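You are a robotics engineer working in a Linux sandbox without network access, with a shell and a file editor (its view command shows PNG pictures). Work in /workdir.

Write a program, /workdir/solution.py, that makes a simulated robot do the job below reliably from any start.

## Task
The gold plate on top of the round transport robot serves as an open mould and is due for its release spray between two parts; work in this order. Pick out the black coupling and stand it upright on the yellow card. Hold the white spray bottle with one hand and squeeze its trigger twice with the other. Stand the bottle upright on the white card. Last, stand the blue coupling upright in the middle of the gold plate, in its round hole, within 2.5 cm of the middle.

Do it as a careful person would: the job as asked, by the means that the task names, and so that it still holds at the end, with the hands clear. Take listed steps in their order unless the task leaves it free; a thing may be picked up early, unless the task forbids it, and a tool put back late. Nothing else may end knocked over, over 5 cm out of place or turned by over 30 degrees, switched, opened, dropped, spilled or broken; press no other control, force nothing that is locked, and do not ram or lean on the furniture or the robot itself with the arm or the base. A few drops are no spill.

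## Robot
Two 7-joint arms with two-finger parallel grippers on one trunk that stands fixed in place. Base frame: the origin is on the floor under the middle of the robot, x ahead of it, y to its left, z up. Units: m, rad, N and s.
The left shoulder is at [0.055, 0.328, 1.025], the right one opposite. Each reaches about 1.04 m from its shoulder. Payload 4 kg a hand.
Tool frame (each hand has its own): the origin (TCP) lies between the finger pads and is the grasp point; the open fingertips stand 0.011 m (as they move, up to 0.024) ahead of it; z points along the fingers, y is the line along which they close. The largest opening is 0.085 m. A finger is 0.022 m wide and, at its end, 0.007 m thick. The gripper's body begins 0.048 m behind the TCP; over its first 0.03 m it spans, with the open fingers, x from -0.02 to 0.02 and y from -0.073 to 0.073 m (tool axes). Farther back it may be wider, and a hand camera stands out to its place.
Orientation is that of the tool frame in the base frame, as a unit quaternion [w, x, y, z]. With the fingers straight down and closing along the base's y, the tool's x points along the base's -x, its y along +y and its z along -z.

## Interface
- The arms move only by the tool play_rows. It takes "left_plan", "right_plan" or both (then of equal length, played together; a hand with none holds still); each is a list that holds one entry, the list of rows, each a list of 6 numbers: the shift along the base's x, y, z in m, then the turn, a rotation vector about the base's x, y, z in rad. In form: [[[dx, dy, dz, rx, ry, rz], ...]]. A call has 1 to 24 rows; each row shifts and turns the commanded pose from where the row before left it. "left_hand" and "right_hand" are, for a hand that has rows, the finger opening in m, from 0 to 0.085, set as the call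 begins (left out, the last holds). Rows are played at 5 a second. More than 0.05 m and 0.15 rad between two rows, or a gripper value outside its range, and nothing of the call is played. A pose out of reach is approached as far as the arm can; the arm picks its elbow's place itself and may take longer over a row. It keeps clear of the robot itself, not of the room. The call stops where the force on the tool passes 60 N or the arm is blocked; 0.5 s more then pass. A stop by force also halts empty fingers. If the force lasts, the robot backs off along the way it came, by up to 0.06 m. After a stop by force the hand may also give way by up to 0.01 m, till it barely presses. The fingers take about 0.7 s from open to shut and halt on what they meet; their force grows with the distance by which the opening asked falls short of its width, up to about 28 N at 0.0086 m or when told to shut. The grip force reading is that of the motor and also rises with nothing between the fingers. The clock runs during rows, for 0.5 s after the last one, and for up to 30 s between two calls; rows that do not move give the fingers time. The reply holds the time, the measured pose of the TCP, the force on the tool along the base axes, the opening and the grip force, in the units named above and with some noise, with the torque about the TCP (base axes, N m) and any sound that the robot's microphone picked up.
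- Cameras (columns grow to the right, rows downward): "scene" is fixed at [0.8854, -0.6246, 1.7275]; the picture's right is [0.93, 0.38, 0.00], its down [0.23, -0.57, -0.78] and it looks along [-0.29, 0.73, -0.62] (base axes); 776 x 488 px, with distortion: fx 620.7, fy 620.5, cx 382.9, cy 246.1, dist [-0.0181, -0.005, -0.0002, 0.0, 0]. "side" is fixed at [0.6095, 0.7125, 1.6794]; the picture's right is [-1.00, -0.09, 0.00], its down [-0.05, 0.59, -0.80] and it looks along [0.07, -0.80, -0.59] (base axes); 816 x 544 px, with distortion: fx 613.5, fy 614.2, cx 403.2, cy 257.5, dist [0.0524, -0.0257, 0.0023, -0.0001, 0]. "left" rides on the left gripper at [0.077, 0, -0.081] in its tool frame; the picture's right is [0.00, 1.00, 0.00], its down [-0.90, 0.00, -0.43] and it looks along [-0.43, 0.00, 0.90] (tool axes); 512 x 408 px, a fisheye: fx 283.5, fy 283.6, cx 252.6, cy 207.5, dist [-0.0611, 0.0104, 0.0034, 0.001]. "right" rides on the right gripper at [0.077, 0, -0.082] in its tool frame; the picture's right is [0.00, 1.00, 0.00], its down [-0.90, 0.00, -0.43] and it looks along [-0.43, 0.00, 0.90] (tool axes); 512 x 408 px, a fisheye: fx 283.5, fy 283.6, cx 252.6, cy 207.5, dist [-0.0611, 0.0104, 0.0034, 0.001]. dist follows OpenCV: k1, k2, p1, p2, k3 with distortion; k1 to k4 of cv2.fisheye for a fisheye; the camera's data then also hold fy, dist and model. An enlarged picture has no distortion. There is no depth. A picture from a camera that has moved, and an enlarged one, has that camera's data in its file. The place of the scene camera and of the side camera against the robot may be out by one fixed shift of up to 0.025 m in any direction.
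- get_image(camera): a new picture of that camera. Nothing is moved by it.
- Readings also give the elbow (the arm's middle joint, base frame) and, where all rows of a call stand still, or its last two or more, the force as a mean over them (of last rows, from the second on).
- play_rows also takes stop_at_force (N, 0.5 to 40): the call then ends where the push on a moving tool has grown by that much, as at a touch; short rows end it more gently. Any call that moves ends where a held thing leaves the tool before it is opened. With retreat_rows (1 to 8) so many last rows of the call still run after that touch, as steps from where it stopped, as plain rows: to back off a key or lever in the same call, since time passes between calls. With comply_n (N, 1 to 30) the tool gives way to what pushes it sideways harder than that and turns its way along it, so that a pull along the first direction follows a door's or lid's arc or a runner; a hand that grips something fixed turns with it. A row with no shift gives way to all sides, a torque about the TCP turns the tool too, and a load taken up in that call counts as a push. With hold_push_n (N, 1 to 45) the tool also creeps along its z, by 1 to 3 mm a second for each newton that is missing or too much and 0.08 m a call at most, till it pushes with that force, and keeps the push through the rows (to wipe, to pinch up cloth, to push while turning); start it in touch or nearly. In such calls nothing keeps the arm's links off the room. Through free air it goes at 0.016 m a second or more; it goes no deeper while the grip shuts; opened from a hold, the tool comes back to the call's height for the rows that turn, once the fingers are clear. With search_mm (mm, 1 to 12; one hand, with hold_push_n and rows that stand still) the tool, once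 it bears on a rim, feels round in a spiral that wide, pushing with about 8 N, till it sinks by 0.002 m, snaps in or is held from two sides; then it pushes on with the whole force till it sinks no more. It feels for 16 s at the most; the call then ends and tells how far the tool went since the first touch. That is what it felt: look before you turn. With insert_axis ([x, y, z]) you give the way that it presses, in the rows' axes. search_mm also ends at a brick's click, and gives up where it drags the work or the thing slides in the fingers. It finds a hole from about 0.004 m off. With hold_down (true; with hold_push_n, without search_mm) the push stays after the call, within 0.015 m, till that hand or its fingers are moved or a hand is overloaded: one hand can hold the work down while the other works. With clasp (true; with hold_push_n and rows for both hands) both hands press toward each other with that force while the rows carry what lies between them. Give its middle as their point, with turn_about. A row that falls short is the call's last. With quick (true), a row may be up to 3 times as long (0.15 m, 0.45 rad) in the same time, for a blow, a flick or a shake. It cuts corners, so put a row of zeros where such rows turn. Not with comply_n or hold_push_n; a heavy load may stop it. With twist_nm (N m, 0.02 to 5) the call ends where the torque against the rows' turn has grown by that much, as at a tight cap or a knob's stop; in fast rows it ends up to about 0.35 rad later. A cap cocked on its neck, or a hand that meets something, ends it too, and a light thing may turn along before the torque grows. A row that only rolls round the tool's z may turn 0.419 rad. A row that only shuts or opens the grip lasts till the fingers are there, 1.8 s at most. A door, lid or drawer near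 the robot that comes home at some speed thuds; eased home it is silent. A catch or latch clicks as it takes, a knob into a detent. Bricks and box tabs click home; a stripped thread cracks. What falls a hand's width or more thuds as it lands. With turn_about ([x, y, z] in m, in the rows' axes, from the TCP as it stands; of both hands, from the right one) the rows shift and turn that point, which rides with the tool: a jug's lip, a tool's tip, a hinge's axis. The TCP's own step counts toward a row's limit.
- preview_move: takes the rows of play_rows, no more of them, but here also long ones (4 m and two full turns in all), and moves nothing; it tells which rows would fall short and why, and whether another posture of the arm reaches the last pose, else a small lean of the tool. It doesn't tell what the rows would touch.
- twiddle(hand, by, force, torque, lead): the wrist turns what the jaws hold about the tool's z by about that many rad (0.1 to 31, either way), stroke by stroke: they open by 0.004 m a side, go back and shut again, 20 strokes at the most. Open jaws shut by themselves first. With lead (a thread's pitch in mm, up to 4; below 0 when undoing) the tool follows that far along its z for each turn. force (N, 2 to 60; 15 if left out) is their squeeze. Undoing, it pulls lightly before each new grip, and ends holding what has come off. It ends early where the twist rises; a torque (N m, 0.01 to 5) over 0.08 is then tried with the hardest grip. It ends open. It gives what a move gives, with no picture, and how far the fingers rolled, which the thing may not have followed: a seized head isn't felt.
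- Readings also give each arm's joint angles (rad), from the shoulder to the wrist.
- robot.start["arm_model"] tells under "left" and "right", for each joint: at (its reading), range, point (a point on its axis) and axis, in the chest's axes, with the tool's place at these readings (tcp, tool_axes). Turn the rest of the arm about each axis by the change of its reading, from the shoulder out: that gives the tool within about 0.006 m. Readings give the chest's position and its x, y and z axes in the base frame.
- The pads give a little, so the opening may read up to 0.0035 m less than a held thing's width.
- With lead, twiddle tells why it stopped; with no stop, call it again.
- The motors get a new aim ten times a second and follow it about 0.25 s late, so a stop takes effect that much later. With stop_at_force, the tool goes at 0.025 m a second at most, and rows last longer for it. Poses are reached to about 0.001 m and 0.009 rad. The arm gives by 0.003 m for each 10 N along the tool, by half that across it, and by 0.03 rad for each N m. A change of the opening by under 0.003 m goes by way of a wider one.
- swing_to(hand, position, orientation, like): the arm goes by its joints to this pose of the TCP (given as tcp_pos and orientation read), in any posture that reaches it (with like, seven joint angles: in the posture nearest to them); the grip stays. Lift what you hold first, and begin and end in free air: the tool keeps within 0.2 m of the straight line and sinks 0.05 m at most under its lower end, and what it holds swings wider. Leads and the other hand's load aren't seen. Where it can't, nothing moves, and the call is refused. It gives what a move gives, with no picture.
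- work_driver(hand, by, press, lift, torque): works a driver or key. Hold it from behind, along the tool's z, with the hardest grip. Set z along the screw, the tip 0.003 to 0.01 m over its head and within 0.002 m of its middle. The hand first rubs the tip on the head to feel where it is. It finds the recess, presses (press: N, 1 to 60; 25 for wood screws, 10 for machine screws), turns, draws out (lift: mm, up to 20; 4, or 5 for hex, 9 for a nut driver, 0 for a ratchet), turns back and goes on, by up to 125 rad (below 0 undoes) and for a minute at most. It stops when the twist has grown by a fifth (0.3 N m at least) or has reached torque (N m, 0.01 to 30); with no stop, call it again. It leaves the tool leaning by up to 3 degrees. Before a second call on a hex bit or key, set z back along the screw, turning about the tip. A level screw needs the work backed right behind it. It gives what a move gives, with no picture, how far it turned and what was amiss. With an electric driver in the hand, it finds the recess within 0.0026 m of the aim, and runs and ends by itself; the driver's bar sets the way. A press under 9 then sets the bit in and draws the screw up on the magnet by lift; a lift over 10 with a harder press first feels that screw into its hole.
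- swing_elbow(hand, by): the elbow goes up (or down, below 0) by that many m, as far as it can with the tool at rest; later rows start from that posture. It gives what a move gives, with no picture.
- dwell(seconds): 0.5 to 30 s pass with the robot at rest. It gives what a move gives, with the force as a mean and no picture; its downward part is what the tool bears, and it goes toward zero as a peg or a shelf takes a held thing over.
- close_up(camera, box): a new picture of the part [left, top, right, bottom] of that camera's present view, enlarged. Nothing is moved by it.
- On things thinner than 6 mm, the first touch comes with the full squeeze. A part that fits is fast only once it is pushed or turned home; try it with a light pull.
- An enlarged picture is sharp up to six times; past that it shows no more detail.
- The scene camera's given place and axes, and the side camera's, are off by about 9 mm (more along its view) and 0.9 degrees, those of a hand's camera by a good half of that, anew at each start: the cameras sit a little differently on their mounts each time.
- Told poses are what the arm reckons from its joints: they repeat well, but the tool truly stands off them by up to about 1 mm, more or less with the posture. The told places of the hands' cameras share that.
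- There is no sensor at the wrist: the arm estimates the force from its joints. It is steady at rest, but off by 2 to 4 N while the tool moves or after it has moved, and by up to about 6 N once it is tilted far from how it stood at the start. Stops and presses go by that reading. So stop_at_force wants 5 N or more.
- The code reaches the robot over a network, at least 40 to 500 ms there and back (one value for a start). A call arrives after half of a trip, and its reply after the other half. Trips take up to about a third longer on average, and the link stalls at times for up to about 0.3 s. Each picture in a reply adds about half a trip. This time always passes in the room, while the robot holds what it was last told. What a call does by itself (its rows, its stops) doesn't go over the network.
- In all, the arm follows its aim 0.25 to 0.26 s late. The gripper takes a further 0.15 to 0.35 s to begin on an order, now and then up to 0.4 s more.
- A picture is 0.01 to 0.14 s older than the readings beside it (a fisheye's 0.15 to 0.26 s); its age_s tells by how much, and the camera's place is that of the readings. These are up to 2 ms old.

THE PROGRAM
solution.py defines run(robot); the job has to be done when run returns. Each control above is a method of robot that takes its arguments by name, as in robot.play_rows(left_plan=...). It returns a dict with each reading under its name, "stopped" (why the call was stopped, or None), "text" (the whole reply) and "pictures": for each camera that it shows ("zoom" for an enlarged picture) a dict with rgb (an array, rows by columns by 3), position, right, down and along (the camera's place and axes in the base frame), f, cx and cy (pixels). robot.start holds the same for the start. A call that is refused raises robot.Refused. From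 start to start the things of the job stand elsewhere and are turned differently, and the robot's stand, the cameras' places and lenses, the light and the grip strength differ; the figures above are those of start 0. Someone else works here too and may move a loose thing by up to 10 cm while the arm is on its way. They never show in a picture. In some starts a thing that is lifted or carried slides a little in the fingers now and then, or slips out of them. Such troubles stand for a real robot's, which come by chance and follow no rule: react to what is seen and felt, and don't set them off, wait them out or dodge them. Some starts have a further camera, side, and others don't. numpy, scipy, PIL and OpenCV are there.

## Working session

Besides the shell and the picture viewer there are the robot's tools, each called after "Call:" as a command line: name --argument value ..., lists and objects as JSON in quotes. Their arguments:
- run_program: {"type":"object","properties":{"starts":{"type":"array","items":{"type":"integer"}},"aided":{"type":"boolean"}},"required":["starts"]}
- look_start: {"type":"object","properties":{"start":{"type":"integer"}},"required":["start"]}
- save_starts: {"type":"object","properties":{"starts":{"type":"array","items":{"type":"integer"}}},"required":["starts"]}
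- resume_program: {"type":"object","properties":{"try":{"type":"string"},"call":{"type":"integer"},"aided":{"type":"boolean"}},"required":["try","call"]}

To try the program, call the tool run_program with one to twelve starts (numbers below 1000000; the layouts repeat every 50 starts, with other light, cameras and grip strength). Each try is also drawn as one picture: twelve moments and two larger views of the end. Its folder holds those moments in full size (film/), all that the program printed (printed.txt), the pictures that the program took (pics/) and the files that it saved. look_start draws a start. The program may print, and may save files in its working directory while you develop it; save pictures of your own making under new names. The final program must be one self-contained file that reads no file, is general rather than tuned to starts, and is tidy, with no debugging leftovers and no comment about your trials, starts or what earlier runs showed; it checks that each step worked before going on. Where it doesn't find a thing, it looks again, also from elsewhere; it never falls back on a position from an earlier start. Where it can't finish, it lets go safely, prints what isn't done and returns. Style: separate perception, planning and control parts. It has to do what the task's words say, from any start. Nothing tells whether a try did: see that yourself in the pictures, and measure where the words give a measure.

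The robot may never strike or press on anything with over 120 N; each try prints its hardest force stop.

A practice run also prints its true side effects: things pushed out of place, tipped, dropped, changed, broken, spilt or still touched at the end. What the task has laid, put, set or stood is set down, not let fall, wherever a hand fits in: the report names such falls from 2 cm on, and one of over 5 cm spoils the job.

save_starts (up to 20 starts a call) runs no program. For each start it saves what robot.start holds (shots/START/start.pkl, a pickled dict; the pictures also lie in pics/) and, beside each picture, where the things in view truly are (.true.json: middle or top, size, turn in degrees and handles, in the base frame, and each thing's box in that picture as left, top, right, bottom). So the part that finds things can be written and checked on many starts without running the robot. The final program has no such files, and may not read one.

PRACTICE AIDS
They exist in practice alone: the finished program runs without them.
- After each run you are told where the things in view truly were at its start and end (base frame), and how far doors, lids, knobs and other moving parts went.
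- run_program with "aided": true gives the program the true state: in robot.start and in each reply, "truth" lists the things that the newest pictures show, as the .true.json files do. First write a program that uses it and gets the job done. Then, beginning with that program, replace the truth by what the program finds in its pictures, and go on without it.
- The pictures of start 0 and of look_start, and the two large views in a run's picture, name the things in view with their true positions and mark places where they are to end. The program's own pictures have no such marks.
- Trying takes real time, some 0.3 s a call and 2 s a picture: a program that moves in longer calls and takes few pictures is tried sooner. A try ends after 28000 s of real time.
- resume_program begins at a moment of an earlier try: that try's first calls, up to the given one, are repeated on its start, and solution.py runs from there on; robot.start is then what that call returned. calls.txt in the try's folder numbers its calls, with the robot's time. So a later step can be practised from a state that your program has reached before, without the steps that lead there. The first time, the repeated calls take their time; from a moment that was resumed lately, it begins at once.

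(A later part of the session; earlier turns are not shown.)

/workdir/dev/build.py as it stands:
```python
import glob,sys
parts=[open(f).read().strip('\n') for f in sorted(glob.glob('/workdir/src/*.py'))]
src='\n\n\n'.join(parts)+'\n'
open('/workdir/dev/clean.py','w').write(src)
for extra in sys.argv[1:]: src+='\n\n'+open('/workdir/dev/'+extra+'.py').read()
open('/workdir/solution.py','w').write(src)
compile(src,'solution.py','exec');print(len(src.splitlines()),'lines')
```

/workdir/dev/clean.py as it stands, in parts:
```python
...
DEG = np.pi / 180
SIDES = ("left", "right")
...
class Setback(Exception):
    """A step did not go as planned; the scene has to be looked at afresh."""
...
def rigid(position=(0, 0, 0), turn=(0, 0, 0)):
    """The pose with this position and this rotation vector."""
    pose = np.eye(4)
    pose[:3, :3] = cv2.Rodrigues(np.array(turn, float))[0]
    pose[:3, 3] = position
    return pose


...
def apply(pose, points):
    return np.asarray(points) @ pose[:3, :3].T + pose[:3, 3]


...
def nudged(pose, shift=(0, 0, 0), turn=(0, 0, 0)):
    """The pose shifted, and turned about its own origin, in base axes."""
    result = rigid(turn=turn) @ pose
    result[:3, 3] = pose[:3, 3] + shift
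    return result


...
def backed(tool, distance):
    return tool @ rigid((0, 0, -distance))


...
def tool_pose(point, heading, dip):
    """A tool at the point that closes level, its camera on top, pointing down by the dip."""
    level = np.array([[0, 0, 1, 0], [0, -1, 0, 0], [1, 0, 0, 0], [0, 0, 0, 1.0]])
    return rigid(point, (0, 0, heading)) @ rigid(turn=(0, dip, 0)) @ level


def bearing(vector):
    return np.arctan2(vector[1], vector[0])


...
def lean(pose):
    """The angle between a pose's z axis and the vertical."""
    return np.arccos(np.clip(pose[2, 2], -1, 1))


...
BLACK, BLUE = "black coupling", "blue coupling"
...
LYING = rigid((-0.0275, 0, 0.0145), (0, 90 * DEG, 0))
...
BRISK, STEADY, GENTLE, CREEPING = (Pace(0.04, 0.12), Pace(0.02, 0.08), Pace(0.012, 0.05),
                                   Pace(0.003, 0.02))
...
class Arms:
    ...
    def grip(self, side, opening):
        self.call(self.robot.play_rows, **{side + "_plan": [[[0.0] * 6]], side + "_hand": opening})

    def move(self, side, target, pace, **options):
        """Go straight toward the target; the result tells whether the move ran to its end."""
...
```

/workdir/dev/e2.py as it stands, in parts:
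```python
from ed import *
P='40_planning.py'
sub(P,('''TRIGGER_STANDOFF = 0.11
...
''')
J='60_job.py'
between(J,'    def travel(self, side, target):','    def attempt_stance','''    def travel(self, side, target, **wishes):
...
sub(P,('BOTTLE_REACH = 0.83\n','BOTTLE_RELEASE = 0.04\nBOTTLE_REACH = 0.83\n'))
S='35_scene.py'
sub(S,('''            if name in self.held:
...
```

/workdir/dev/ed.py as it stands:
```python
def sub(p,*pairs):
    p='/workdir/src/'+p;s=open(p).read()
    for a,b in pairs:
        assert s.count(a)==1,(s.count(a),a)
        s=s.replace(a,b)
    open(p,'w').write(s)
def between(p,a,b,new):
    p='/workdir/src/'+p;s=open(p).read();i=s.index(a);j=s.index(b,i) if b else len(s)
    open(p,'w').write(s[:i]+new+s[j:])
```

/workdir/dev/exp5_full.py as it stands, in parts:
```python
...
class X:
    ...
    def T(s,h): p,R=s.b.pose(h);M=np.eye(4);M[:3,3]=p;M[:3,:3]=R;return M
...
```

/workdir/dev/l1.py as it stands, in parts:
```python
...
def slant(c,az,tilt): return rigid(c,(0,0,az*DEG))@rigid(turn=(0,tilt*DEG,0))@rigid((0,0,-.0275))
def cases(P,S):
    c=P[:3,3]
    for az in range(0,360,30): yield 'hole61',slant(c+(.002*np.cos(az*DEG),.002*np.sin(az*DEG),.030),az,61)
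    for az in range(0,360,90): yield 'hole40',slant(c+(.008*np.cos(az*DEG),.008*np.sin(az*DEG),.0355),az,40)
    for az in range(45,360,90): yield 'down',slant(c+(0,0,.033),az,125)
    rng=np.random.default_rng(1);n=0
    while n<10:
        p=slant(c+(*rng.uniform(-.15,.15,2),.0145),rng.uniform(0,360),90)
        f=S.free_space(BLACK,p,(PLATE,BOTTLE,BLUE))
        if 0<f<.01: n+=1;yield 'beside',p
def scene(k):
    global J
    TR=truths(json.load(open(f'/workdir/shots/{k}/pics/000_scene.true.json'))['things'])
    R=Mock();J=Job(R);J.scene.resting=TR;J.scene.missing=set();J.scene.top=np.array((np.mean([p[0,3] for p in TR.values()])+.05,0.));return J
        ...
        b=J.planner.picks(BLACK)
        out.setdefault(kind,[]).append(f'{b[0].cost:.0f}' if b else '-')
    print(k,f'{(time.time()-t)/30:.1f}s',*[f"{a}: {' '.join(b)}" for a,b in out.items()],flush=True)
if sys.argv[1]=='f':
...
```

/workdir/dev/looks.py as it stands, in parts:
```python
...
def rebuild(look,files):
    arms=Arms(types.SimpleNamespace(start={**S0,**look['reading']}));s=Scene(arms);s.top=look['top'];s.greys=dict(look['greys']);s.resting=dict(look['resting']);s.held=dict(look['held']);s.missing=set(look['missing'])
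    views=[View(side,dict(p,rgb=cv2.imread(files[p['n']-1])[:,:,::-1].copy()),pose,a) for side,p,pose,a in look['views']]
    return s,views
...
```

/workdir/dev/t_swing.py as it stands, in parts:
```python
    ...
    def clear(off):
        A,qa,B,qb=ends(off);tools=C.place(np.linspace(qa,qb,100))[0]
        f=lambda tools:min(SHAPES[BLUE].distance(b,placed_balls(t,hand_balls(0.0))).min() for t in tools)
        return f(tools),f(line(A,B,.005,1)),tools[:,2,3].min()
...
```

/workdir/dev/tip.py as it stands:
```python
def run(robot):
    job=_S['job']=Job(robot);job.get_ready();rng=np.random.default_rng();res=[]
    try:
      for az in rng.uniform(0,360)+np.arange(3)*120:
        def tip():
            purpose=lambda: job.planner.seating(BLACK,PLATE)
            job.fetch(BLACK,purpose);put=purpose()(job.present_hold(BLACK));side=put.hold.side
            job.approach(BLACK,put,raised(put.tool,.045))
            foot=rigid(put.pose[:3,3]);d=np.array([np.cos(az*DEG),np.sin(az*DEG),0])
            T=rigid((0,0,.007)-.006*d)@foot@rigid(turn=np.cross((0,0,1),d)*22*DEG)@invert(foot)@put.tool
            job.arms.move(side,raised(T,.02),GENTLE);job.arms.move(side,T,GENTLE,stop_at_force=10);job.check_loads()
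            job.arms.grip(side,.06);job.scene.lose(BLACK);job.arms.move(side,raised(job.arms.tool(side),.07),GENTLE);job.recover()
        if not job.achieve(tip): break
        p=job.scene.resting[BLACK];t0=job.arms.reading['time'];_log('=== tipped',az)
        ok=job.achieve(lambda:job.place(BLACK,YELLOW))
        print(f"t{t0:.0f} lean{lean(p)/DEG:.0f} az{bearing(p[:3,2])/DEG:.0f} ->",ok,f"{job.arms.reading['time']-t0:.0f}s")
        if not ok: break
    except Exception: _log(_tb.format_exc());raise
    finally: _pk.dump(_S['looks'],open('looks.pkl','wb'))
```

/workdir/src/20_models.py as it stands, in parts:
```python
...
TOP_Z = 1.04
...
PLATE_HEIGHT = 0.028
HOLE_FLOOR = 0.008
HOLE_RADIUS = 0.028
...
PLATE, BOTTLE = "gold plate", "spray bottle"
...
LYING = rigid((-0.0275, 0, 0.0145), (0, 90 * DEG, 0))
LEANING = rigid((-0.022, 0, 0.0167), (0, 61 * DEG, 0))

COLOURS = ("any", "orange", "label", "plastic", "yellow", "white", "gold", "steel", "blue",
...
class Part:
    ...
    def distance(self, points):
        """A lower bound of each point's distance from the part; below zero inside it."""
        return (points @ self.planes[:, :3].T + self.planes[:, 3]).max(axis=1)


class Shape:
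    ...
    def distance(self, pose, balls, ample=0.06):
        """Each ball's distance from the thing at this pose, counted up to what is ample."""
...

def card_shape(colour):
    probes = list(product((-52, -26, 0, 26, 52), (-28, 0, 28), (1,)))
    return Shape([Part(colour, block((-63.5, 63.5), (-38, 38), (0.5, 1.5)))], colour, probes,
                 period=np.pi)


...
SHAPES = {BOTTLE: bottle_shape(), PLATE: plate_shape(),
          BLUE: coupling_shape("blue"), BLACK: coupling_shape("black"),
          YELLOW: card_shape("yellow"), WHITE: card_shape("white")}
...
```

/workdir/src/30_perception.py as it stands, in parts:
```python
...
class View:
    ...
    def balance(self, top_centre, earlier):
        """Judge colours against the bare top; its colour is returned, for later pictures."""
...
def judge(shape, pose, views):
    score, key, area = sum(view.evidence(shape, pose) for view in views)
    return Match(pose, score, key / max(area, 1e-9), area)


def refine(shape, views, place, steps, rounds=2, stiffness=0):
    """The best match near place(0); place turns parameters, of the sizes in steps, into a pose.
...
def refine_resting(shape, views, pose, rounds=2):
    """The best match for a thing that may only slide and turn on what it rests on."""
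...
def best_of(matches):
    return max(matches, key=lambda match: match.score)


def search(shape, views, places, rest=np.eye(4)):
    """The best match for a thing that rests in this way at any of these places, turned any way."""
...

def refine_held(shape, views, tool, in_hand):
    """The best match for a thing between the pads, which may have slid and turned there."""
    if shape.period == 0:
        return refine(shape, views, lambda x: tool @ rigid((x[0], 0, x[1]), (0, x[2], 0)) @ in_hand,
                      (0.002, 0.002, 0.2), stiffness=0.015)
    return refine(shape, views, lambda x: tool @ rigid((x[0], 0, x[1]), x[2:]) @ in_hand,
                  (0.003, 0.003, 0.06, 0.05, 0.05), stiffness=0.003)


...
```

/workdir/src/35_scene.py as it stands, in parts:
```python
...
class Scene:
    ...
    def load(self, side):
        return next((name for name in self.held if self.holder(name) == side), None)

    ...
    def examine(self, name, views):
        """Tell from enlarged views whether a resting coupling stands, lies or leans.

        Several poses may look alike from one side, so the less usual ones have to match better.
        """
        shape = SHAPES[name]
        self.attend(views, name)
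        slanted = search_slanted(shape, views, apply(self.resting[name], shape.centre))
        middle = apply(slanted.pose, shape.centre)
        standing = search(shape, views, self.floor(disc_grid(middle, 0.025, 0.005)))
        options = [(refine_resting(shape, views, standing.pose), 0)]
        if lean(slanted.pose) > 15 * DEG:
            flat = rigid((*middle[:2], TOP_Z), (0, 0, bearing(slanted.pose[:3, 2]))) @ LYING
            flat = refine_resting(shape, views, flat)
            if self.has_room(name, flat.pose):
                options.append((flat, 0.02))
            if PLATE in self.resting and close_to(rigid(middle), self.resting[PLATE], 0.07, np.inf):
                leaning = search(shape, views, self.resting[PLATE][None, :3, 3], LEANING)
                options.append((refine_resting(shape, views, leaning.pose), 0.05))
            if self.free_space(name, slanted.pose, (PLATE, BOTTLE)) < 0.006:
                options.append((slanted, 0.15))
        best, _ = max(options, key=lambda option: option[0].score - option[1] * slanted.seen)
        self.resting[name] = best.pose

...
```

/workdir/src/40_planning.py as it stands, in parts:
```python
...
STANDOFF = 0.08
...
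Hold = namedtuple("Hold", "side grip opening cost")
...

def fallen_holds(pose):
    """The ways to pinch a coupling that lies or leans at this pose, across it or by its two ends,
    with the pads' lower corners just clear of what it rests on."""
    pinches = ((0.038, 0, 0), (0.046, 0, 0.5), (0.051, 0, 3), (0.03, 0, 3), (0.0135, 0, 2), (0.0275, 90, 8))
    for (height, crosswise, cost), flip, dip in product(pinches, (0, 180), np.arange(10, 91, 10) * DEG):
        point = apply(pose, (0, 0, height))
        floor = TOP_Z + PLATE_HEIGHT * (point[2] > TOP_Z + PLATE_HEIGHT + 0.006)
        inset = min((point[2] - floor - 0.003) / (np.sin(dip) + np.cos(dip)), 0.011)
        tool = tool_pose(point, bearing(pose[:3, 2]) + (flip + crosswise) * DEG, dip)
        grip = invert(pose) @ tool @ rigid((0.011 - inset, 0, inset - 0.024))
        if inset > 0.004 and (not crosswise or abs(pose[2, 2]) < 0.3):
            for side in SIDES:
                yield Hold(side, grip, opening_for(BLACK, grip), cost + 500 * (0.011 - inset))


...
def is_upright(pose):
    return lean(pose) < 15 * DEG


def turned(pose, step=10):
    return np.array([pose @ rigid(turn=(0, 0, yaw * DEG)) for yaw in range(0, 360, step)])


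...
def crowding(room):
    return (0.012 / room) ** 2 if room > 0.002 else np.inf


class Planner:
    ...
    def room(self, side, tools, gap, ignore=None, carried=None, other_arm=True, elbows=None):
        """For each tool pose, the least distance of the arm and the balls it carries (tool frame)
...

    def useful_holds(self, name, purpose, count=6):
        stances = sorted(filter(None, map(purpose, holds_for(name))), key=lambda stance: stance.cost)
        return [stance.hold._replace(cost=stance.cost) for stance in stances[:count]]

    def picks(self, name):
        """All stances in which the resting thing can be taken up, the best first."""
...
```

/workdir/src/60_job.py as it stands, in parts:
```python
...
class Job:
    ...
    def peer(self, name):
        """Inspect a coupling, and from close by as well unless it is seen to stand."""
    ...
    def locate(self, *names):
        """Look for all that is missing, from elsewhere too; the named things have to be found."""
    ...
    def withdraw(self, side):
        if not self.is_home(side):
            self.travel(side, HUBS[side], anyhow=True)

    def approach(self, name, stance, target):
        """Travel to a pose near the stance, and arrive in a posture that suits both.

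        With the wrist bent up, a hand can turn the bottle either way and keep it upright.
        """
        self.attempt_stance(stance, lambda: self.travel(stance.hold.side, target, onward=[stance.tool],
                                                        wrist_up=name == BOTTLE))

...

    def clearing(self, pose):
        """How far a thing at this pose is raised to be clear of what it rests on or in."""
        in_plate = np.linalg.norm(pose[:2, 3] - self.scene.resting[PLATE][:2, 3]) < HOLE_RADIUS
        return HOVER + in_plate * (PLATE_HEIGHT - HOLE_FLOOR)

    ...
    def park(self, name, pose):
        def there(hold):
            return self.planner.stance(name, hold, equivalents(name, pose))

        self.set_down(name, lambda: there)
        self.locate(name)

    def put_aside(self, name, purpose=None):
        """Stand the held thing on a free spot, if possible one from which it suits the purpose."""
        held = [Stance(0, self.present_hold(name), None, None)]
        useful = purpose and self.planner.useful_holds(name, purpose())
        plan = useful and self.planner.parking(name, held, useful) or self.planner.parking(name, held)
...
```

Call:
run_program --starts '[3,0]' --aided true

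```text
start 3: the program ran to its end; ended at 574 s after 318 calls; force stops 0; side effects: none; picture: runs/028_start3/film.png
truly, at the start (base frame, m): black coupling middle [0.788, 0.129, 1.075], turned -45.0 degrees; index card middle [0.509, 0.028, 1.041], turned -135.0 degrees; spray bottle middle [0.887, -0.084, 1.175], turned 118.0 degrees; spray bottle trigger middle [0.904, -0.116, 1.265], turned to -0.0 degrees (shut 0.0, open 20.0); index card middle [0.564, -0.187, 1.041], turned 51.0 degrees; blue coupling middle [0.552, 0.15, 1.067], turned -178.0 degrees; large tool plate middle [0.784, 0.137, 1.07], turned -65.0 degrees
truly, at the end (base frame, m): black coupling middle [0.51, 0.027, 1.07], turned 3.0 degrees; index card middle [0.509, 0.028, 1.041], turned -135.0 degrees; spray bottle middle [0.887, -0.084, 1.175], turned 118.0 degrees; spray bottle trigger middle [0.904, -0.116, 1.265], turned to -0.0 degrees (shut 0.0, open 20.0); index card middle [0.564, -0.187, 1.041], turned 51.0 degrees; blue coupling middle [0.552, 0.15, 1.067], turned -178.0 degrees; large tool plate middle [0.783, 0.137, 1.07], turned -65.0 degrees
truly, parts that move: spray bottle trigger turns from 0 (shut) to 20 (open) degrees: -0 at the start, -0 to -0 on the way, -0 at the end; transport robot power switch turns from 0 (shut) to 90 (open) degrees: 90 at the start, 90 to 90 on the way, 90 at the end; load booking button slides from 0 (shut) to 4 (open) mm: -0 at the start, -0 to -0 on the way, -0 at the end
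t68 lean41 az141 -> True 233s
Setback: the black coupling slipped out of the fingers.
t345 lean0 az0 -> True 74s
t486 lean41 az-163 -> True 87s

start 0: the program ran to its end; ended at 396 s after 208 calls; force stops 0; side effects: coupling tipped; picture: runs/028_start0/film.png
truly, at the start (base frame, m): black coupling middle [0.764, 0.097, 1.075], turned 0.0 degrees; index card middle [0.48, 0.15, 1.041], turned -48.0 degrees; spray bottle middle [0.955, -0.002, 1.175], turned 68.0 degrees; spray bottle trigger middle [0.941, -0.036, 1.265], turned to -0.0 degrees (shut 0.0, open 20.0); index card middle [0.57, -0.173, 1.041], turned 174.0 degrees; blue coupling middle [0.567, 0.028, 1.067], turned -88.0 degrees; large tool plate middle [0.755, 0.1, 1.07], turned -20.0 degrees; load booking button middle [0.437, 0.326, 0.835], slid to -0.0 (shut 0.0, open 0.004); transport robot power switch middle [0.488, 0.377, 0.835], turned to 90.0 degrees (shut 0.0, open 90.0)
truly, at the end (base frame, m): black coupling middle [0.78, 0.088, 1.075], turned -176.0 degrees; index card middle [0.48, 0.15, 1.041], turned -49.0 degrees; spray bottle middle [0.955, -0.002, 1.175], turned 68.0 degrees; spray bottle trigger middle [0.941, -0.036, 1.265], turned to -0.0 degrees (shut 0.0, open 20.0); index card middle [0.57, -0.173, 1.041], turned 174.0 degrees; blue coupling middle [0.567, 0.028, 1.067], turned -88.0 degrees; large tool plate middle [0.756, 0.1, 1.07], turned -20.0 degrees
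truly, parts that move: spray bottle trigger turns from 0 (shut) to 20 (open) degrees: -0 at the start, -0 to -0 on the way, -0 at the end; load booking button slides from 0 (shut) to 4 (open) mm: -0 at the start, -0 to -0 on the way, -0 at the end; transport robot power switch turns from 0 (shut) to 90 (open) degrees: 90 at the start, 90 to 90 on the way, 90 at the end; transport robot stop button slides from 0 (shut) to 8 (open) mm: 0 at the start, 0 to 0 on the way, 0 at the end
t83 lean61 az-157 -> True 107s
Setback: no hand can get at the black coupling.
Setback: no hand can get at the black coupling.
Setback: no hand can get at the black coupling.
Setback: no hand can get at the black coupling.
Setback: no hand can get at the black coupling.
Setback: no hand can get at the black coupling.
t259 lean61 az-27 -> False 137s
```

```bash
cd /workdir && grep -n "examine\|pick \|=== \|lower\|SETBACK" runs/028_start3/log.txt | cut -d: -f2- | cut -c1-200 | sed 's/ q\[.*//' | head -40; echo; grep  "examine\|pick \|=== \|lower\|SETBACK" runs/028_start0/log.txt | cut -c1-200 | sed 's/ q\[.*//' | sed -n 4,24p; grep "black coupling " runs/028_start0/log.txt | tail -4;  grep "look#" runs/028_start0/log.txt | tail -3
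```

```text
[  15.9] pick black coupling left [0.791 0.127 1.099] h10 dip50 x0.6 grip[ 0.  0. 51.] c5.1 | park - 0.5s
[  30.0] examine black coupling [0.789 0.128 1.048] axis[0. 0. 1.] 0.7s
[  30.0] pick black coupling left [0.789 0.128 1.099] h10 dip50 x0.6 grip[ 0.  0. 51.] c4.6 | park - 0.4s
[  54.7] examine black coupling [0.767 0.154 1.097] axis[ 0.51 -0.32 -0.8 ] 0.9s
[  62.1] examine black coupling [0.794 0.133 1.054] axis[-0.51  0.41  0.75] 0.9s
[  68.1] === tipped 315.2207364298755
[  68.1] pick black coupling left [0.758 0.149 1.095] h6 dip30 x0.9 grip[ 4. -1. 58.] c14.6 | park left [0.671 0.056 1.098] h-17 dip71 x0.3 grip[ 4. -1. 58.] c4.9 1.4s
[  80.1] examine black coupling [0.795 0.133 1.054] axis[-0.53  0.39  0.75] 0.8s
[  80.1] pick black coupling left [0.758 0.148 1.093] h9 dip20 x0.9 grip[ 6.  2. 57.] c12.7 | park left [0.669 0.056 1.097] h-14 dip61 x0.5 grip[ 6.  2. 57.] c2.9 1.8s
[ 108.9] lower -0.6 [0.669 0.056 1.098] gap0.038 f38.2 F[-0.3, -2.9, -0.8]
[ 117.5] examine black coupling [0.693 0.068 1.054] axis[-0.5  -0.87  0.  ] 0.7s
[ 117.5] pick black coupling right [0.67  0.029 1.068] h60 dip50 x0.6 grip[-14.  -0.  46.] c2.1 | park right [0.661 0.053 1.086] h10 dip40 x-0.8 grip[-14.  -0.  46.] c4.0 1.8s
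[ 127.8] examine black coupling [0.668 0.022 1.054] axis[0.45 0.89 0.  ] 0.6s
[ 127.8] pick black coupling right [0.679 0.043 1.062] h63 dip20 x0.9 grip[-7. -0. 25.] c1.6 | park right [ 0.675 -0.003  1.062] h90 dip20 x0.9 grip[-7. -0. 25.] c7.4 6.6s
[ 143.6] examine black coupling [0.667 0.02  1.054] axis[0.46 0.89 0.  ] 0.9s
[ 143.6] pick black coupling right [0.679 0.042 1.062] h62 dip20 x0.9 grip[-7.  0. 25.] c1.6 | park right [0.62  0.162 1.062] h90 dip20 x0.9 grip[-7.  0. 25.] c9.3 9.4s
[ 175.8] lower 2.1 [0.621 0.162 1.064] gap0.0304 f38.6 F[-0.2, -1.7, 0.8]
[ 184.5] examine black coupling [0.619 0.192 1.054] axis[-0.12 -0.99  0.  ] 1.3s
[ 184.5] pick black coupling right [0.615 0.142 1.065] h91 dip30 x0.9 grip[-10.  -0.  50.] c3.1 | park right [0.617 0.101 1.09 ] h70 dip60 x-0.5 grip[-10.  -0.  50.] c5.7 3.8s
[ 197.5] examine black coupling [0.615 0.136 1.054] axis[0.03 1.   0.  ] 1.2s
[ 197.5] pick black coupling left [0.615 0.187 1.062] h-84 dip20 x0.9 grip[-7. -0. 51.] c2.4 | park left [0.614 0.216 1.091] h30 dip70 x-0.3 grip[-7. -0. 51.] c3.7 5.4s
[ 215.8] examine black coupling [0.615 0.137 1.054] axis[0.03 1.   0.  ] 0.6s
[ 215.8] pick black coupling left [0.615 0.188 1.062] h-84 dip20 x0.9 grip[-7.  0. 51.] c2.0 | park left [0.613 0.109 1.091] h10 dip70 x-0.3 grip[-7.  0. 51.] c4.1 2.5s
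[ 250.5] lower 4.4 [0.617 0.116 1.095] gap0.0296 f38.4 F[-0.6, -2.9, -0.1]
[ 264.9] examine black coupling [0.623 0.107 1.04 ] axis[0. 0. 1.] 0.7s
[ 264.9] pick black coupling left [0.623 0.107 1.08 ] h-30 dip50 x0.6 grip[ 0.  0. 40.] c0.6 | park - 0.4s
[ 273.1] examine black coupling [0.622 0.107 1.04 ] axis[0. 0. 1.] 0.6s
[ 273.1] pick black coupling left [0.622 0.107 1.08 ] h-30 dip50 x0.6 grip[ 0.  0. 40.] c0.4 | park - 0.5s
[ 292.3] lower 1.1 [0.51  0.027 1.082] gap0.0292 f39.1 F[-2.4, -2.1, 1.8]
[ 301.2] examine black coupling [0.512 0.028 1.04 ] axis[0. 0. 1.] 0.7s
[ 301.2] pick black coupling left [0.512 0.028 1.091] h-50 dip35 x0.8 grip[ 0.  0. 51.] c1.8 | park - 0.4s
[ 310.0] examine black coupling [0.51  0.027 1.04 ] axis[0. 0. 1.] 0.6s
[ 310.0] pick black coupling left [0.51  0.027 1.091] h-50 dip35 x0.8 grip[ 0.  0. 51.] c1.6 | park - 0.6s
[ 345.1] examine black coupling [0.789 0.123 1.048] axis[0. 0. 1.] 0.8s
[ 345.1] === tipped 435.2207364298755
[ 345.1] pick black coupling left [0.789 0.123 1.099] h-20 dip50 x0.6 grip[ 0.  0. 51.] c4.3 | park - 0.4s
[ 354.1] examine black coupling [0.788 0.123 1.048] axis[0. 0. 1.] 1.0s
[ 354.1] pick black coupling left [0.788 0.123 1.099] h0 dip50 x0.6 grip[ 0.  0. 51.] c4.4 | park - 0.5s
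[ 367.4] !! SETBACK in check_loads the black coupling slipped out of the fingers
[ 375.8] examine black coupling [0.793 0.124 1.048] axis[0. 0. 1.] 0.8s

[  67.9] examine black coupling [0.785 0.104 1.057] axis[-0.81 -0.34  0.48] 0.9s
[  76.5] examine black coupling [0.784 0.104 1.057] axis[-0.81 -0.34  0.48] 0.7s
[  82.9] === tipped 209.79650240723436
[  82.9] pick black coupling right [0.741 0.084 1.096] h38 dip50 x0.6 grip[-12.   0.  61.] c10.3 | park right [ 0.649 -0.045  1.101] h-10 dip69 x-0.4 grip[-12.   0.  61.] c7.9 2.9s
[  91.5] examine black coupling [0.783 0.106 1.057] axis[-0.78 -0.4   0.48] 0.8s
[  91.5] pick black coupling right [0.742 0.082 1.096] h42 dip50 x0.6 grip[-12.   0.  61.] c10.1 | park right [ 0.599 -0.057  1.101] h60 dip69 x-0.4 grip[-12.   0.  61.] c6.2 3.0s
[ 123.6] lower 0.7 [ 0.593 -0.045  1.104] gap0.0288 f27.2 F[1.3, -0.8, 0.8]
[ 133.4] examine black coupling [ 0.606 -0.047  1.04 ] axis[0. 0. 1.] 0.7s
[ 133.4] pick black coupling right [ 0.606 -0.047  1.08 ] h40 dip50 x0.6 grip[ 0.  0. 40.] c0.5 | park - 0.4s
[ 142.4] examine black coupling [0.633 0.009 1.04 ] axis[0. 0. 1.] 0.6s
[ 142.4] pick black coupling right [0.633 0.009 1.08 ] h-10 dip50 x0.6 grip[ 0.  0. 40.] c1.2 | park - 0.5s
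[ 154.8] examine black coupling [0.634 0.009 1.04 ] axis[0. 0. 1.] 0.9s
[ 154.8] pick black coupling right [0.634 0.009 1.08 ] h-10 dip50 x0.6 grip[ 0.  0. 40.] c1.0 | park - 0.9s
[ 178.9] lower 0.9 [0.479 0.149 1.082] gap0.0293 f27.5 F[1.7, -1.4, 0.0]
[ 189.6] examine black coupling [0.48  0.149 1.04 ] axis[0. 0. 1.] 1.2s
[ 189.6] pick black coupling right [0.48  0.149 1.091] h30 dip35 x0.8 grip[ 0.  0. 51.] c1.8 | park - 0.7s
[ 203.5] examine black coupling [0.48  0.149 1.04 ] axis[0. 0. 1.] 0.7s
[ 203.5] pick black coupling right [0.48  0.149 1.091] h30 dip35 x0.8 grip[ 0.  0. 51.] c1.5 | park - 0.9s
[ 238.9] examine black coupling [0.764 0.095 1.057] axis[ 0.82 -0.3   0.48] 1.4s
[ 250.5] examine black coupling [0.762 0.098 1.057] axis[ 0.78 -0.39  0.48] 0.8s
[ 259.0] === tipped 329.79650240723436
      black coupling   [0.763 0.095 1.057] a0.78 seen18 e+6,-0,-5 lean61/43
[ 374.2] examine black coupling [0.763 0.094 1.057] axis[ 0.84 -0.25  0.48] 1.6s
      black coupling   [0.762 0.098 1.057] a0.94 seen19 e+4,+1,-5 lean61/43
[ 386.7] examine black coupling [0.762 0.098 1.057] axis[ 0.82 -0.31  0.48] 0.9s
[ 371.9] look#49 pics[91, 92] 0.5s missing[]
[ 374.2] look#50 pics[93, 94, 95, 96] 1.2s missing[]
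[ 386.7] look#52 pics[97, 98, 99] 0.6s missing[]
```

```bash
cd /workdir && cat > dev/e3.py <<'EOF'
from ed import *
sub('20_models.py',('''LEANING = rigid((-0.022, 0, 0.0167), (0, 61 * DEG, 0))
''',''),
('''def card_shape(colour):''','''def leaning(heading, slant):
    """The pose, from the plate's origin, of a coupling that leans on the rim of the hole."""
    foot = HOLE_FLOOR + 0.01 * np.sin(slant)
    out = HOLE_RADIUS - 0.014 / np.cos(slant) - (PLATE_HEIGHT - foot) * np.tan(slant)
    return rigid(turn=(0, 0, heading)) @ rigid((out, 0, foot), (0, slant, 0))


def card_shape(colour):'''))
sub('30_perception.py',('''def refine_held(shape''','''def search_leaning(shape, views, hole):
    """The best match for a coupling that leans in the plate's hole at this point."""
    def refine_from(heading, slant):
        return refine(shape, views, lambda x: rigid(hole + (x[0], x[1], 0))
                      @ leaning(heading + x[2], np.clip(slant + x[3], 30 * DEG, 63 * DEG)),
                      (0.002, 0.002, 0.25, 0.15), stiffness=0.01)

    starts = sorted(product(np.arange(0, 360, 15) * DEG, np.array([40, 50, 61]) * DEG),
                    key=lambda start: -judge(shape, rigid(hole) @ leaning(*start), views).score)
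    return best_of(refine_from(*start) for start in starts[:2])


def refine_held(shape'''))
sub('35_scene.py',('''                leaning = search(shape, views, self.resting[PLATE][None, :3, 3], LEANING)
                options.append((refine_resting(shape, views, leaning.pose), 0.05))
''','''                options.append((search_leaning(shape, views, self.resting[PLATE][:3, 3]), 0.05))
'''))
sub('40_planning.py',('''        floor = TOP_Z + PLATE_HEIGHT * (point[2] > TOP_Z + PLATE_HEIGHT + 0.006)
        inset = min((point[2] - floor - 0.003) /''','''        inset = min((point[2] - level_under(point) - 0.003) /'''),
('''def fallen_holds(pose):''','''def level_under(point):
    """How low fingertips may go beside this point of a fallen coupling."""
    return TOP_Z + PLATE_HEIGHT * (point[2] > TOP_Z + PLATE_HEIGHT + 0.006)


def fallen_holds(pose):'''),
('''    def useful_holds(self''','''    def shove(self, name):
        """A stance of shut fingertips beside an end of a fallen coupling, and the tool pose to
        which they push that end aside."""
        pose, plans = self.scene.resting[name], []
        for side, height, way, dip in product(SIDES, (0.046, 0.012), (90, -90, 45, -45), (30, 45, 60)):
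            point = apply(pose, (0, 0, height))
            push = rigid(turn=(0, 0, bearing(pose[:3, 2]) + way * DEG))[:3, 0]
            tip = np.r_[point[:2], max(point[2], level_under(point) + 0.014)] - 0.033 * push
            hold = Hold(side, backed(tool_pose((0, 0, 0), 0, dip * DEG), 0.025), 0, 4 * (abs(way) < 90))
            poses = turned(rigid(tip), 15)
            rooms = [self.room(side, rigid(length * push) @ poses @ hold.grip, 0, name) for length in (0.02, 0.04)]
            stance = self.stance(None, hold, poses, [crowding(room) for room in np.min(rooms, axis=0)])
            plans += [(stance, nudged(stance.tool, 0.04 * push))] if stance else []
        if not plans:
            raise Setback(f"no hand can get at the {name}")
        stance, end = min(plans, key=lambda plan: plan[0].cost)
        self.failed.append((stance.hold.side, stance.tool))
        return stance, end

    def useful_holds(self'''.replace('[crowding(room) for room in np.min(rooms, axis=0)]','np.array([*map(crowding, np.min(rooms, axis=0))])')))
sub('60_job.py',('''                self.locate(name)
                self.peer(name)
''','''                self.locate(name)
                self.peer(name)
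                if not is_upright(self.scene.resting[name]) and not self.planner.picks(name):
                    self.shove(name)
                    self.peer(name)
'''),
('''    def clearing(self, pose):''','''    def shove(self, name):
        """Push a fallen coupling that no hand can get at out of its corner."""
        stance, end = self.planner.shove(name)
        side = stance.hold.side
        self.arms.grip(side, 0.0)
        self.approach(name, stance, backed(stance.tool, STANDOFF))
        if self.arms.move(side, stance.tool, GENTLE, stop_at_force=10):
            self.arms.move(side, end, GENTLE, stop_at_force=10)
        for pose in (stance.tool, backed(stance.tool, STANDOFF)):
            self.arms.move(side, pose, GENTLE)
        self.withdraw(side)

    def clearing(self, pose):'''))
EOF
PYTHONPATH=dev python3 dev/e3.py && python3 dev/build.py && cat > dev/x2.py <<'EOF'
__name__='x';exec(open('/workdir/dev/looks.py').read())
import os,time
for d in sys.argv[1:]:
  for dd in sorted(glob.glob(f'/workdir/runs/{d}*')):
    if not os.path.exists(dd+'/looks.pkl'): continue
    L=pickle.load(open(dd+'/looks.pkl','rb'));F=sorted(glob.glob(dd+'/pics/*_zoom.png'))
    for i,l in enumerate(L):
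        if l['kind']!='examine': continue
        name=l['arg'];T=[t for t in L[i-1]['truth'] or [] if t['name']==name]
        if not T or T[0]['tilt']<5: continue
        s,views=rebuild(l,F)
        for v in views: v.balance(s.top,s.greys.get(v.side))
        s.examine(name,views);p=s.resting[name];e=np.linalg.norm(apply(p,(0,0,.0275))-T[0]['centre'])*1e3;sh=SHAPES[name]
        m=judge(sh,p,views);r=refine_resting(sh,views,p@rigid(2*sh.centre,(np.pi,0,0)))
        print(os.path.basename(dd),f"#{i} {name[:4]} v{len(views)} d{min(v.distance(p[:3,3]) for v in views):.2f} {lean(p)/DEG:.0f}/{T[0]['tilt']} e{e:.0f} az{bearing(p[:3,2])/DEG:.0f} a{m.agreement:.2f} flip{(m.score-r.score)/m.seen:+.3f}",flush=True)
EOF
(python3 dev/x2.py 023_start23 028_start0 > /tmp/a1 2>&1 &); python3 dev/x2.py 028_start3; sleep 15; cat /tmp/a1
```

```text
2005 lines
028_start3 #5 blac v4 d0.70 38/43 e1 az130 a0.74 flip-0.069
028_start3 #7 blac v3 d0.23 40/43 e1 az133 a0.82 flip+0.007
028_start3 #9 blac v3 d0.23 40/43 e1 az132 a0.80 flip-0.022
028_start3 #12 blac v4 d0.67 90/85 e1 az-120 a0.80 flip-0.068
028_start3 #14 blac v3 d0.19 90/85 e2 az63 a0.84 flip+0.130
028_start3 #16 blac v3 d0.17 90/85 e1 az63 a0.87 flip+0.101
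028_start3 #19 blac v4 d0.58 90/85 e3 az-97 a0.80 flip-0.068
028_start3 #21 blac v3 d0.19 90/85 e2 az88 a0.88 flip+0.114
028_start3 #23 blac v3 d0.22 90/85 e2 az89 a0.85 flip+0.047
028_start3 #51 blac v4 d0.70 39/43 e1 az-158 a0.84 flip+0.061
028_start3 #53 blac v3 d0.23 40/43 e1 az-158 a0.91 flip+0.059
028_start3 #55 blac v3 d0.24 43/43 e2 az-159 a0.88 flip+0.082
023_start23 #46 blue v4 d0.61 90/85 e1 az72 a0.77 flip+0.099
023_start23 #48 blue v3 d0.18 90/85 e4 az76 a0.81 flip+0.156
023_start23 #51 blue v4 d0.53 90/85 e1 az63 a0.76 flip+0.093
023_start23 #53 blue v3 d0.23 90/85 e1 az63 a0.82 flip+0.029
023_start23 #56 blue v3 d0.23 90/85 e1 az95 a0.78 flip+0.056
023_start23 #59 blue v4 d0.63 90/85 e2 az111 a0.75 flip+0.097
023_start23 #61 blue v3 d0.22 90/85 e2 az110 a0.77 flip+0.078
028_start0 #5 blac v4 d0.70 62/62 e2 az-156 a0.91 flip+0.013
028_start0 #7 blac v3 d0.22 61/62 e1 az-157 a0.90 flip+0.031
028_start0 #9 blac v3 d0.23 61/62 e1 az-153 a0.93 flip+0.020
028_start0 #24 blac v4 d0.69 42/43 e3 az-30 a0.73 flip+0.117
028_start0 #26 blac v3 d0.20 45/43 e1 az-32 a0.82 flip+0.062
028_start0 #29 blac v4 d0.69 45/43 e3 az-33 a0.73 flip+0.101
028_start0 #31 blac v3 d0.21 45/43 e2 az-30 a0.86 flip+0.077
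028_start0 #34 blac v4 d0.70 43/43 e4 az-31 a0.80 flip+0.043
028_start0 #36 blac v3 d0.21 45/43 e2 az-33 a0.84 flip+0.064
028_start0 #38 blac v3 d0.20 44/43 e1 az-33 a0.85 flip+0.056
028_start0 #41 blac v4 d0.69 42/43 e3 az-31 a0.77 flip+0.137
028_start0 #43 blac v3 d0.22 43/43 e2 az-32 a0.86 flip+0.064
028_start0 #46 blac v4 d0.69 43/43 e3 az-32 a0.76 flip+0.105
028_start0 #48 blac v3 d0.21 42/43 e2 az-32 a0.87 flip+0.068
028_start0 #51 blac v4 d0.69 43/43 e3 az-32 a0.76 flip+0.117
028_start0 #53 blac v3 d0.21 44/43 e1 az-30 a0.89 flip+0.051
```

```bash
cd /workdir && cat > dev/e3.py <<'EOF'
from ed import *
sub('35_scene.py',('''            flat = rigid((*middle[:2], TOP_Z), (0, 0, bearing(slanted.pose[:3, 2]))) @ LYING
            flat = refine_resting(shape, views, flat)
''','''            flat = best_of(refine_resting(shape, views, rigid((*middle[:2], TOP_Z), (0, 0, heading)) @ LYING)
                           for heading in bearing(slanted.pose[:3, 2]) + np.array([0, np.pi]))
'''))
EOF
PYTHONPATH=dev python3 dev/e3.py && python3 dev/build.py && python3 - <<'EOF'
import re
s=open('/workdir/dev/l1.py').read()
s=s.replace("    for az in range(0,360,90): yield 'hole40',slant(c+(.008*np.cos(az*DEG),.008*np.sin(az*DEG),.0355),az,40)","    for az in range(0,360,30): yield 'hole40',rigid(c)@leaning(az*DEG,43*DEG)")
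s=s.replace("    for az in range(45,360,90): yield 'down',slant(c+(0,0,.033),az,125)\n","")
s=s.replace("""f'{b[0].cost:.0f}' if b else '-')
    print(k,f'{(time.time()-t)/30""","""f'{b[0].cost:.0f}' if b else sh())
    print(k,f'{(time.time()-t)/30""")
s=s.replace("def scene(k):","""def sh():
    try: st,_=J.planner.shove(BLACK);J.planner.failed.clear();return f's{st.cost:.0f}'
    except Setback: return '-'
def scene(k):""")
open('/workdir/dev/l1.py','w').write(s)
EOF
(python3 dev/l1.py p 3 0 > /tmp/a1 2>&1 &) ; python3 dev/l1.py p 22 14; sleep 15; cat /tmp/a1
```

```text
2005 lines
22 1.7s hole61: 25 11 11 17 11 10 9 11 s13 15 11 14 hole40: 20 6 7 10 5 7 3 8 19 12 10 16 beside: - 12 2 - 4 11 17 s6 10 8
14 2.6s hole61: 9 21 10 9 11 10 9 9 9 11 9 9 hole40: 5 13 7 4 10 4 9 4 4 13 7 5 beside: 3 6 s3 2 3 9 9 6 6 2
3 1.5s hole61: 25 11 15 18 11 9 9 11 s14 15 11 14 hole40: 20 6 10 10 5 7 3 8 20 12 10 15 beside: - 10 2 - 4 - 10 - - 17
0 1.6s hole61: 10 29 18 13 22 10 13 9 10 16 11 10 hole40: 12 16 13 7 15 3 13 4 4 16 9 6 beside: 5 10 - 2 4 10 5 10 27 6
```

```bash
cd /workdir && sed -e 's/for az in rng.uniform(0,360)+np.arange(3)\*120:/for az in ((-28,100) if job.scene.resting[PLATE][0,3]<.775 else (-120,10)):/' -e "s/^        p=job.scene.resting\[BLACK\];t0/        p=job.scene.resting[BLACK];print(f'before lean{lean(p)\/DEG:.0f} az{bearing(p[:3,2])\/DEG:.0f}')\n        if az<0 and not is_upright(p): job.shove(BLACK);job.peer(BLACK)\n        p=job.scene.resting[BLACK];t0/" dev/tip.py > dev/tip2.py && python3 dev/build.py spy few tip2
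```

```text
2115 lines
```

Call:
run_program --starts '[0,3]' --aided true

```text
start 0: the program ran to its end; ended at 471 s after 240 calls; force stops 0; side effects: coupling is still touched; picture: runs/029_start0/film.png
truly, at the start (base frame, m): black coupling middle [0.764, 0.097, 1.075], turned 0.0 degrees; index card middle [0.48, 0.15, 1.041], turned -48.0 degrees; spray bottle middle [0.955, -0.002, 1.175], turned 68.0 degrees; spray bottle trigger middle [0.941, -0.036, 1.265], turned to -0.0 degrees (shut 0.0, open 20.0); index card middle [0.57, -0.173, 1.041], turned 174.0 degrees; blue coupling middle [0.567, 0.028, 1.067], turned -88.0 degrees; large tool plate middle [0.755, 0.1, 1.07], turned -20.0 degrees; load booking button middle [0.437, 0.326, 0.835], slid to -0.0 (shut 0.0, open 0.004); transport robot power switch middle [0.488, 0.377, 0.835], turned to 90.0 degrees (shut 0.0, open 90.0)
truly, at the end (base frame, m): black coupling middle [0.463, 0.125, 1.081], turned 82.0 degrees; index card middle [0.463, 0.124, 1.041], turned -42.0 degrees; spray bottle middle [0.955, -0.002, 1.175], turned 68.0 degrees; spray bottle trigger middle [0.941, -0.036, 1.265], turned to -0.0 degrees (shut 0.0, open 20.0); index card middle [0.57, -0.173, 1.041], turned 174.0 degrees; blue coupling middle [0.567, 0.028, 1.067], turned -88.0 degrees; large tool plate middle [0.763, 0.093, 1.07], turned -15.0 degrees; load booking button middle [0.437, 0.326, 0.835], slid to -0.0 (shut 0.0, open 0.004); transport robot power switch middle [0.488, 0.377, 0.835], turned to 90.0 degrees (shut 0.0, open 90.0)
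truly, parts that move: spray bottle trigger turns from 0 (shut) to 20 (open) degrees: -0 at the start, -0 to -0 on the way, -0 at the end; load booking button slides from 0 (shut) to 4 (open) mm: -0 at the start, -0 to -0 on the way, -0 at the end; transport robot power switch turns from 0 (shut) to 90 (open) degrees: 90 at the start, 90 to 90 on the way, 90 at the end; transport robot stop button slides from 0 (shut) to 8 (open) mm: 0 at the start, 0 to 0 on the way, 0 at the end
before lean43 az-28
Setback: the left arm did not arrive: stopped (left hand): the held thing left the tool; the commanded pose is now the measured one.
Setback: the right arm did not arrive: stopped (right hand): the held thing left the tool; the commanded pose is now the measured one.
Setback: the black coupling came to bear too high.
Setback: the black coupling came to bear too high.
Setback: the black coupling came to bear too high.
Setback: the black coupling came to bear too high.
t126 lean60 az32 -> False 345s

start 3: the program ran to its end; ended at 332 s after 188 calls; force stops 0; side effects: none; picture: runs/029_start3/film.png
truly, at the start (base frame, m): black coupling middle [0.788, 0.129, 1.075], turned -45.0 degrees; index card middle [0.509, 0.028, 1.041], turned -135.0 degrees; spray bottle middle [0.887, -0.084, 1.175], turned 118.0 degrees; spray bottle trigger middle [0.904, -0.116, 1.265], turned to -0.0 degrees (shut 0.0, open 20.0); index card middle [0.564, -0.187, 1.041], turned 51.0 degrees; blue coupling middle [0.552, 0.15, 1.067], turned -178.0 degrees; large tool plate middle [0.784, 0.137, 1.07], turned -65.0 degrees
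truly, at the end (base frame, m): black coupling middle [0.51, 0.03, 1.07], turned 58.0 degrees; index card middle [0.509, 0.028, 1.041], turned -135.0 degrees; spray bottle middle [0.887, -0.084, 1.175], turned 118.0 degrees; spray bottle trigger middle [0.904, -0.116, 1.265], turned to -0.0 degrees (shut 0.0, open 20.0); index card middle [0.564, -0.187, 1.041], turned 51.0 degrees; blue coupling middle [0.552, 0.15, 1.067], turned -178.0 degrees; large tool plate middle [0.784, 0.137, 1.07], turned -65.0 degrees
truly, parts that move: spray bottle trigger turns from 0 (shut) to 20 (open) degrees: -0 at the start, -0 to -0 on the way, -0 at the end; transport robot power switch turns from 0 (shut) to 90 (open) degrees: 90 at the start, 90 to 90 on the way, 90 at the end
Setback: the black coupling slipped out of the fingers.
before lean39 az-137
Setback: no room to set the black coupling down.
t149 lean40 az-99 -> True 62s
before lean0 az0
Setback: the black coupling slipped out of the fingers.
t252 lean0 az0 -> True 79s
```

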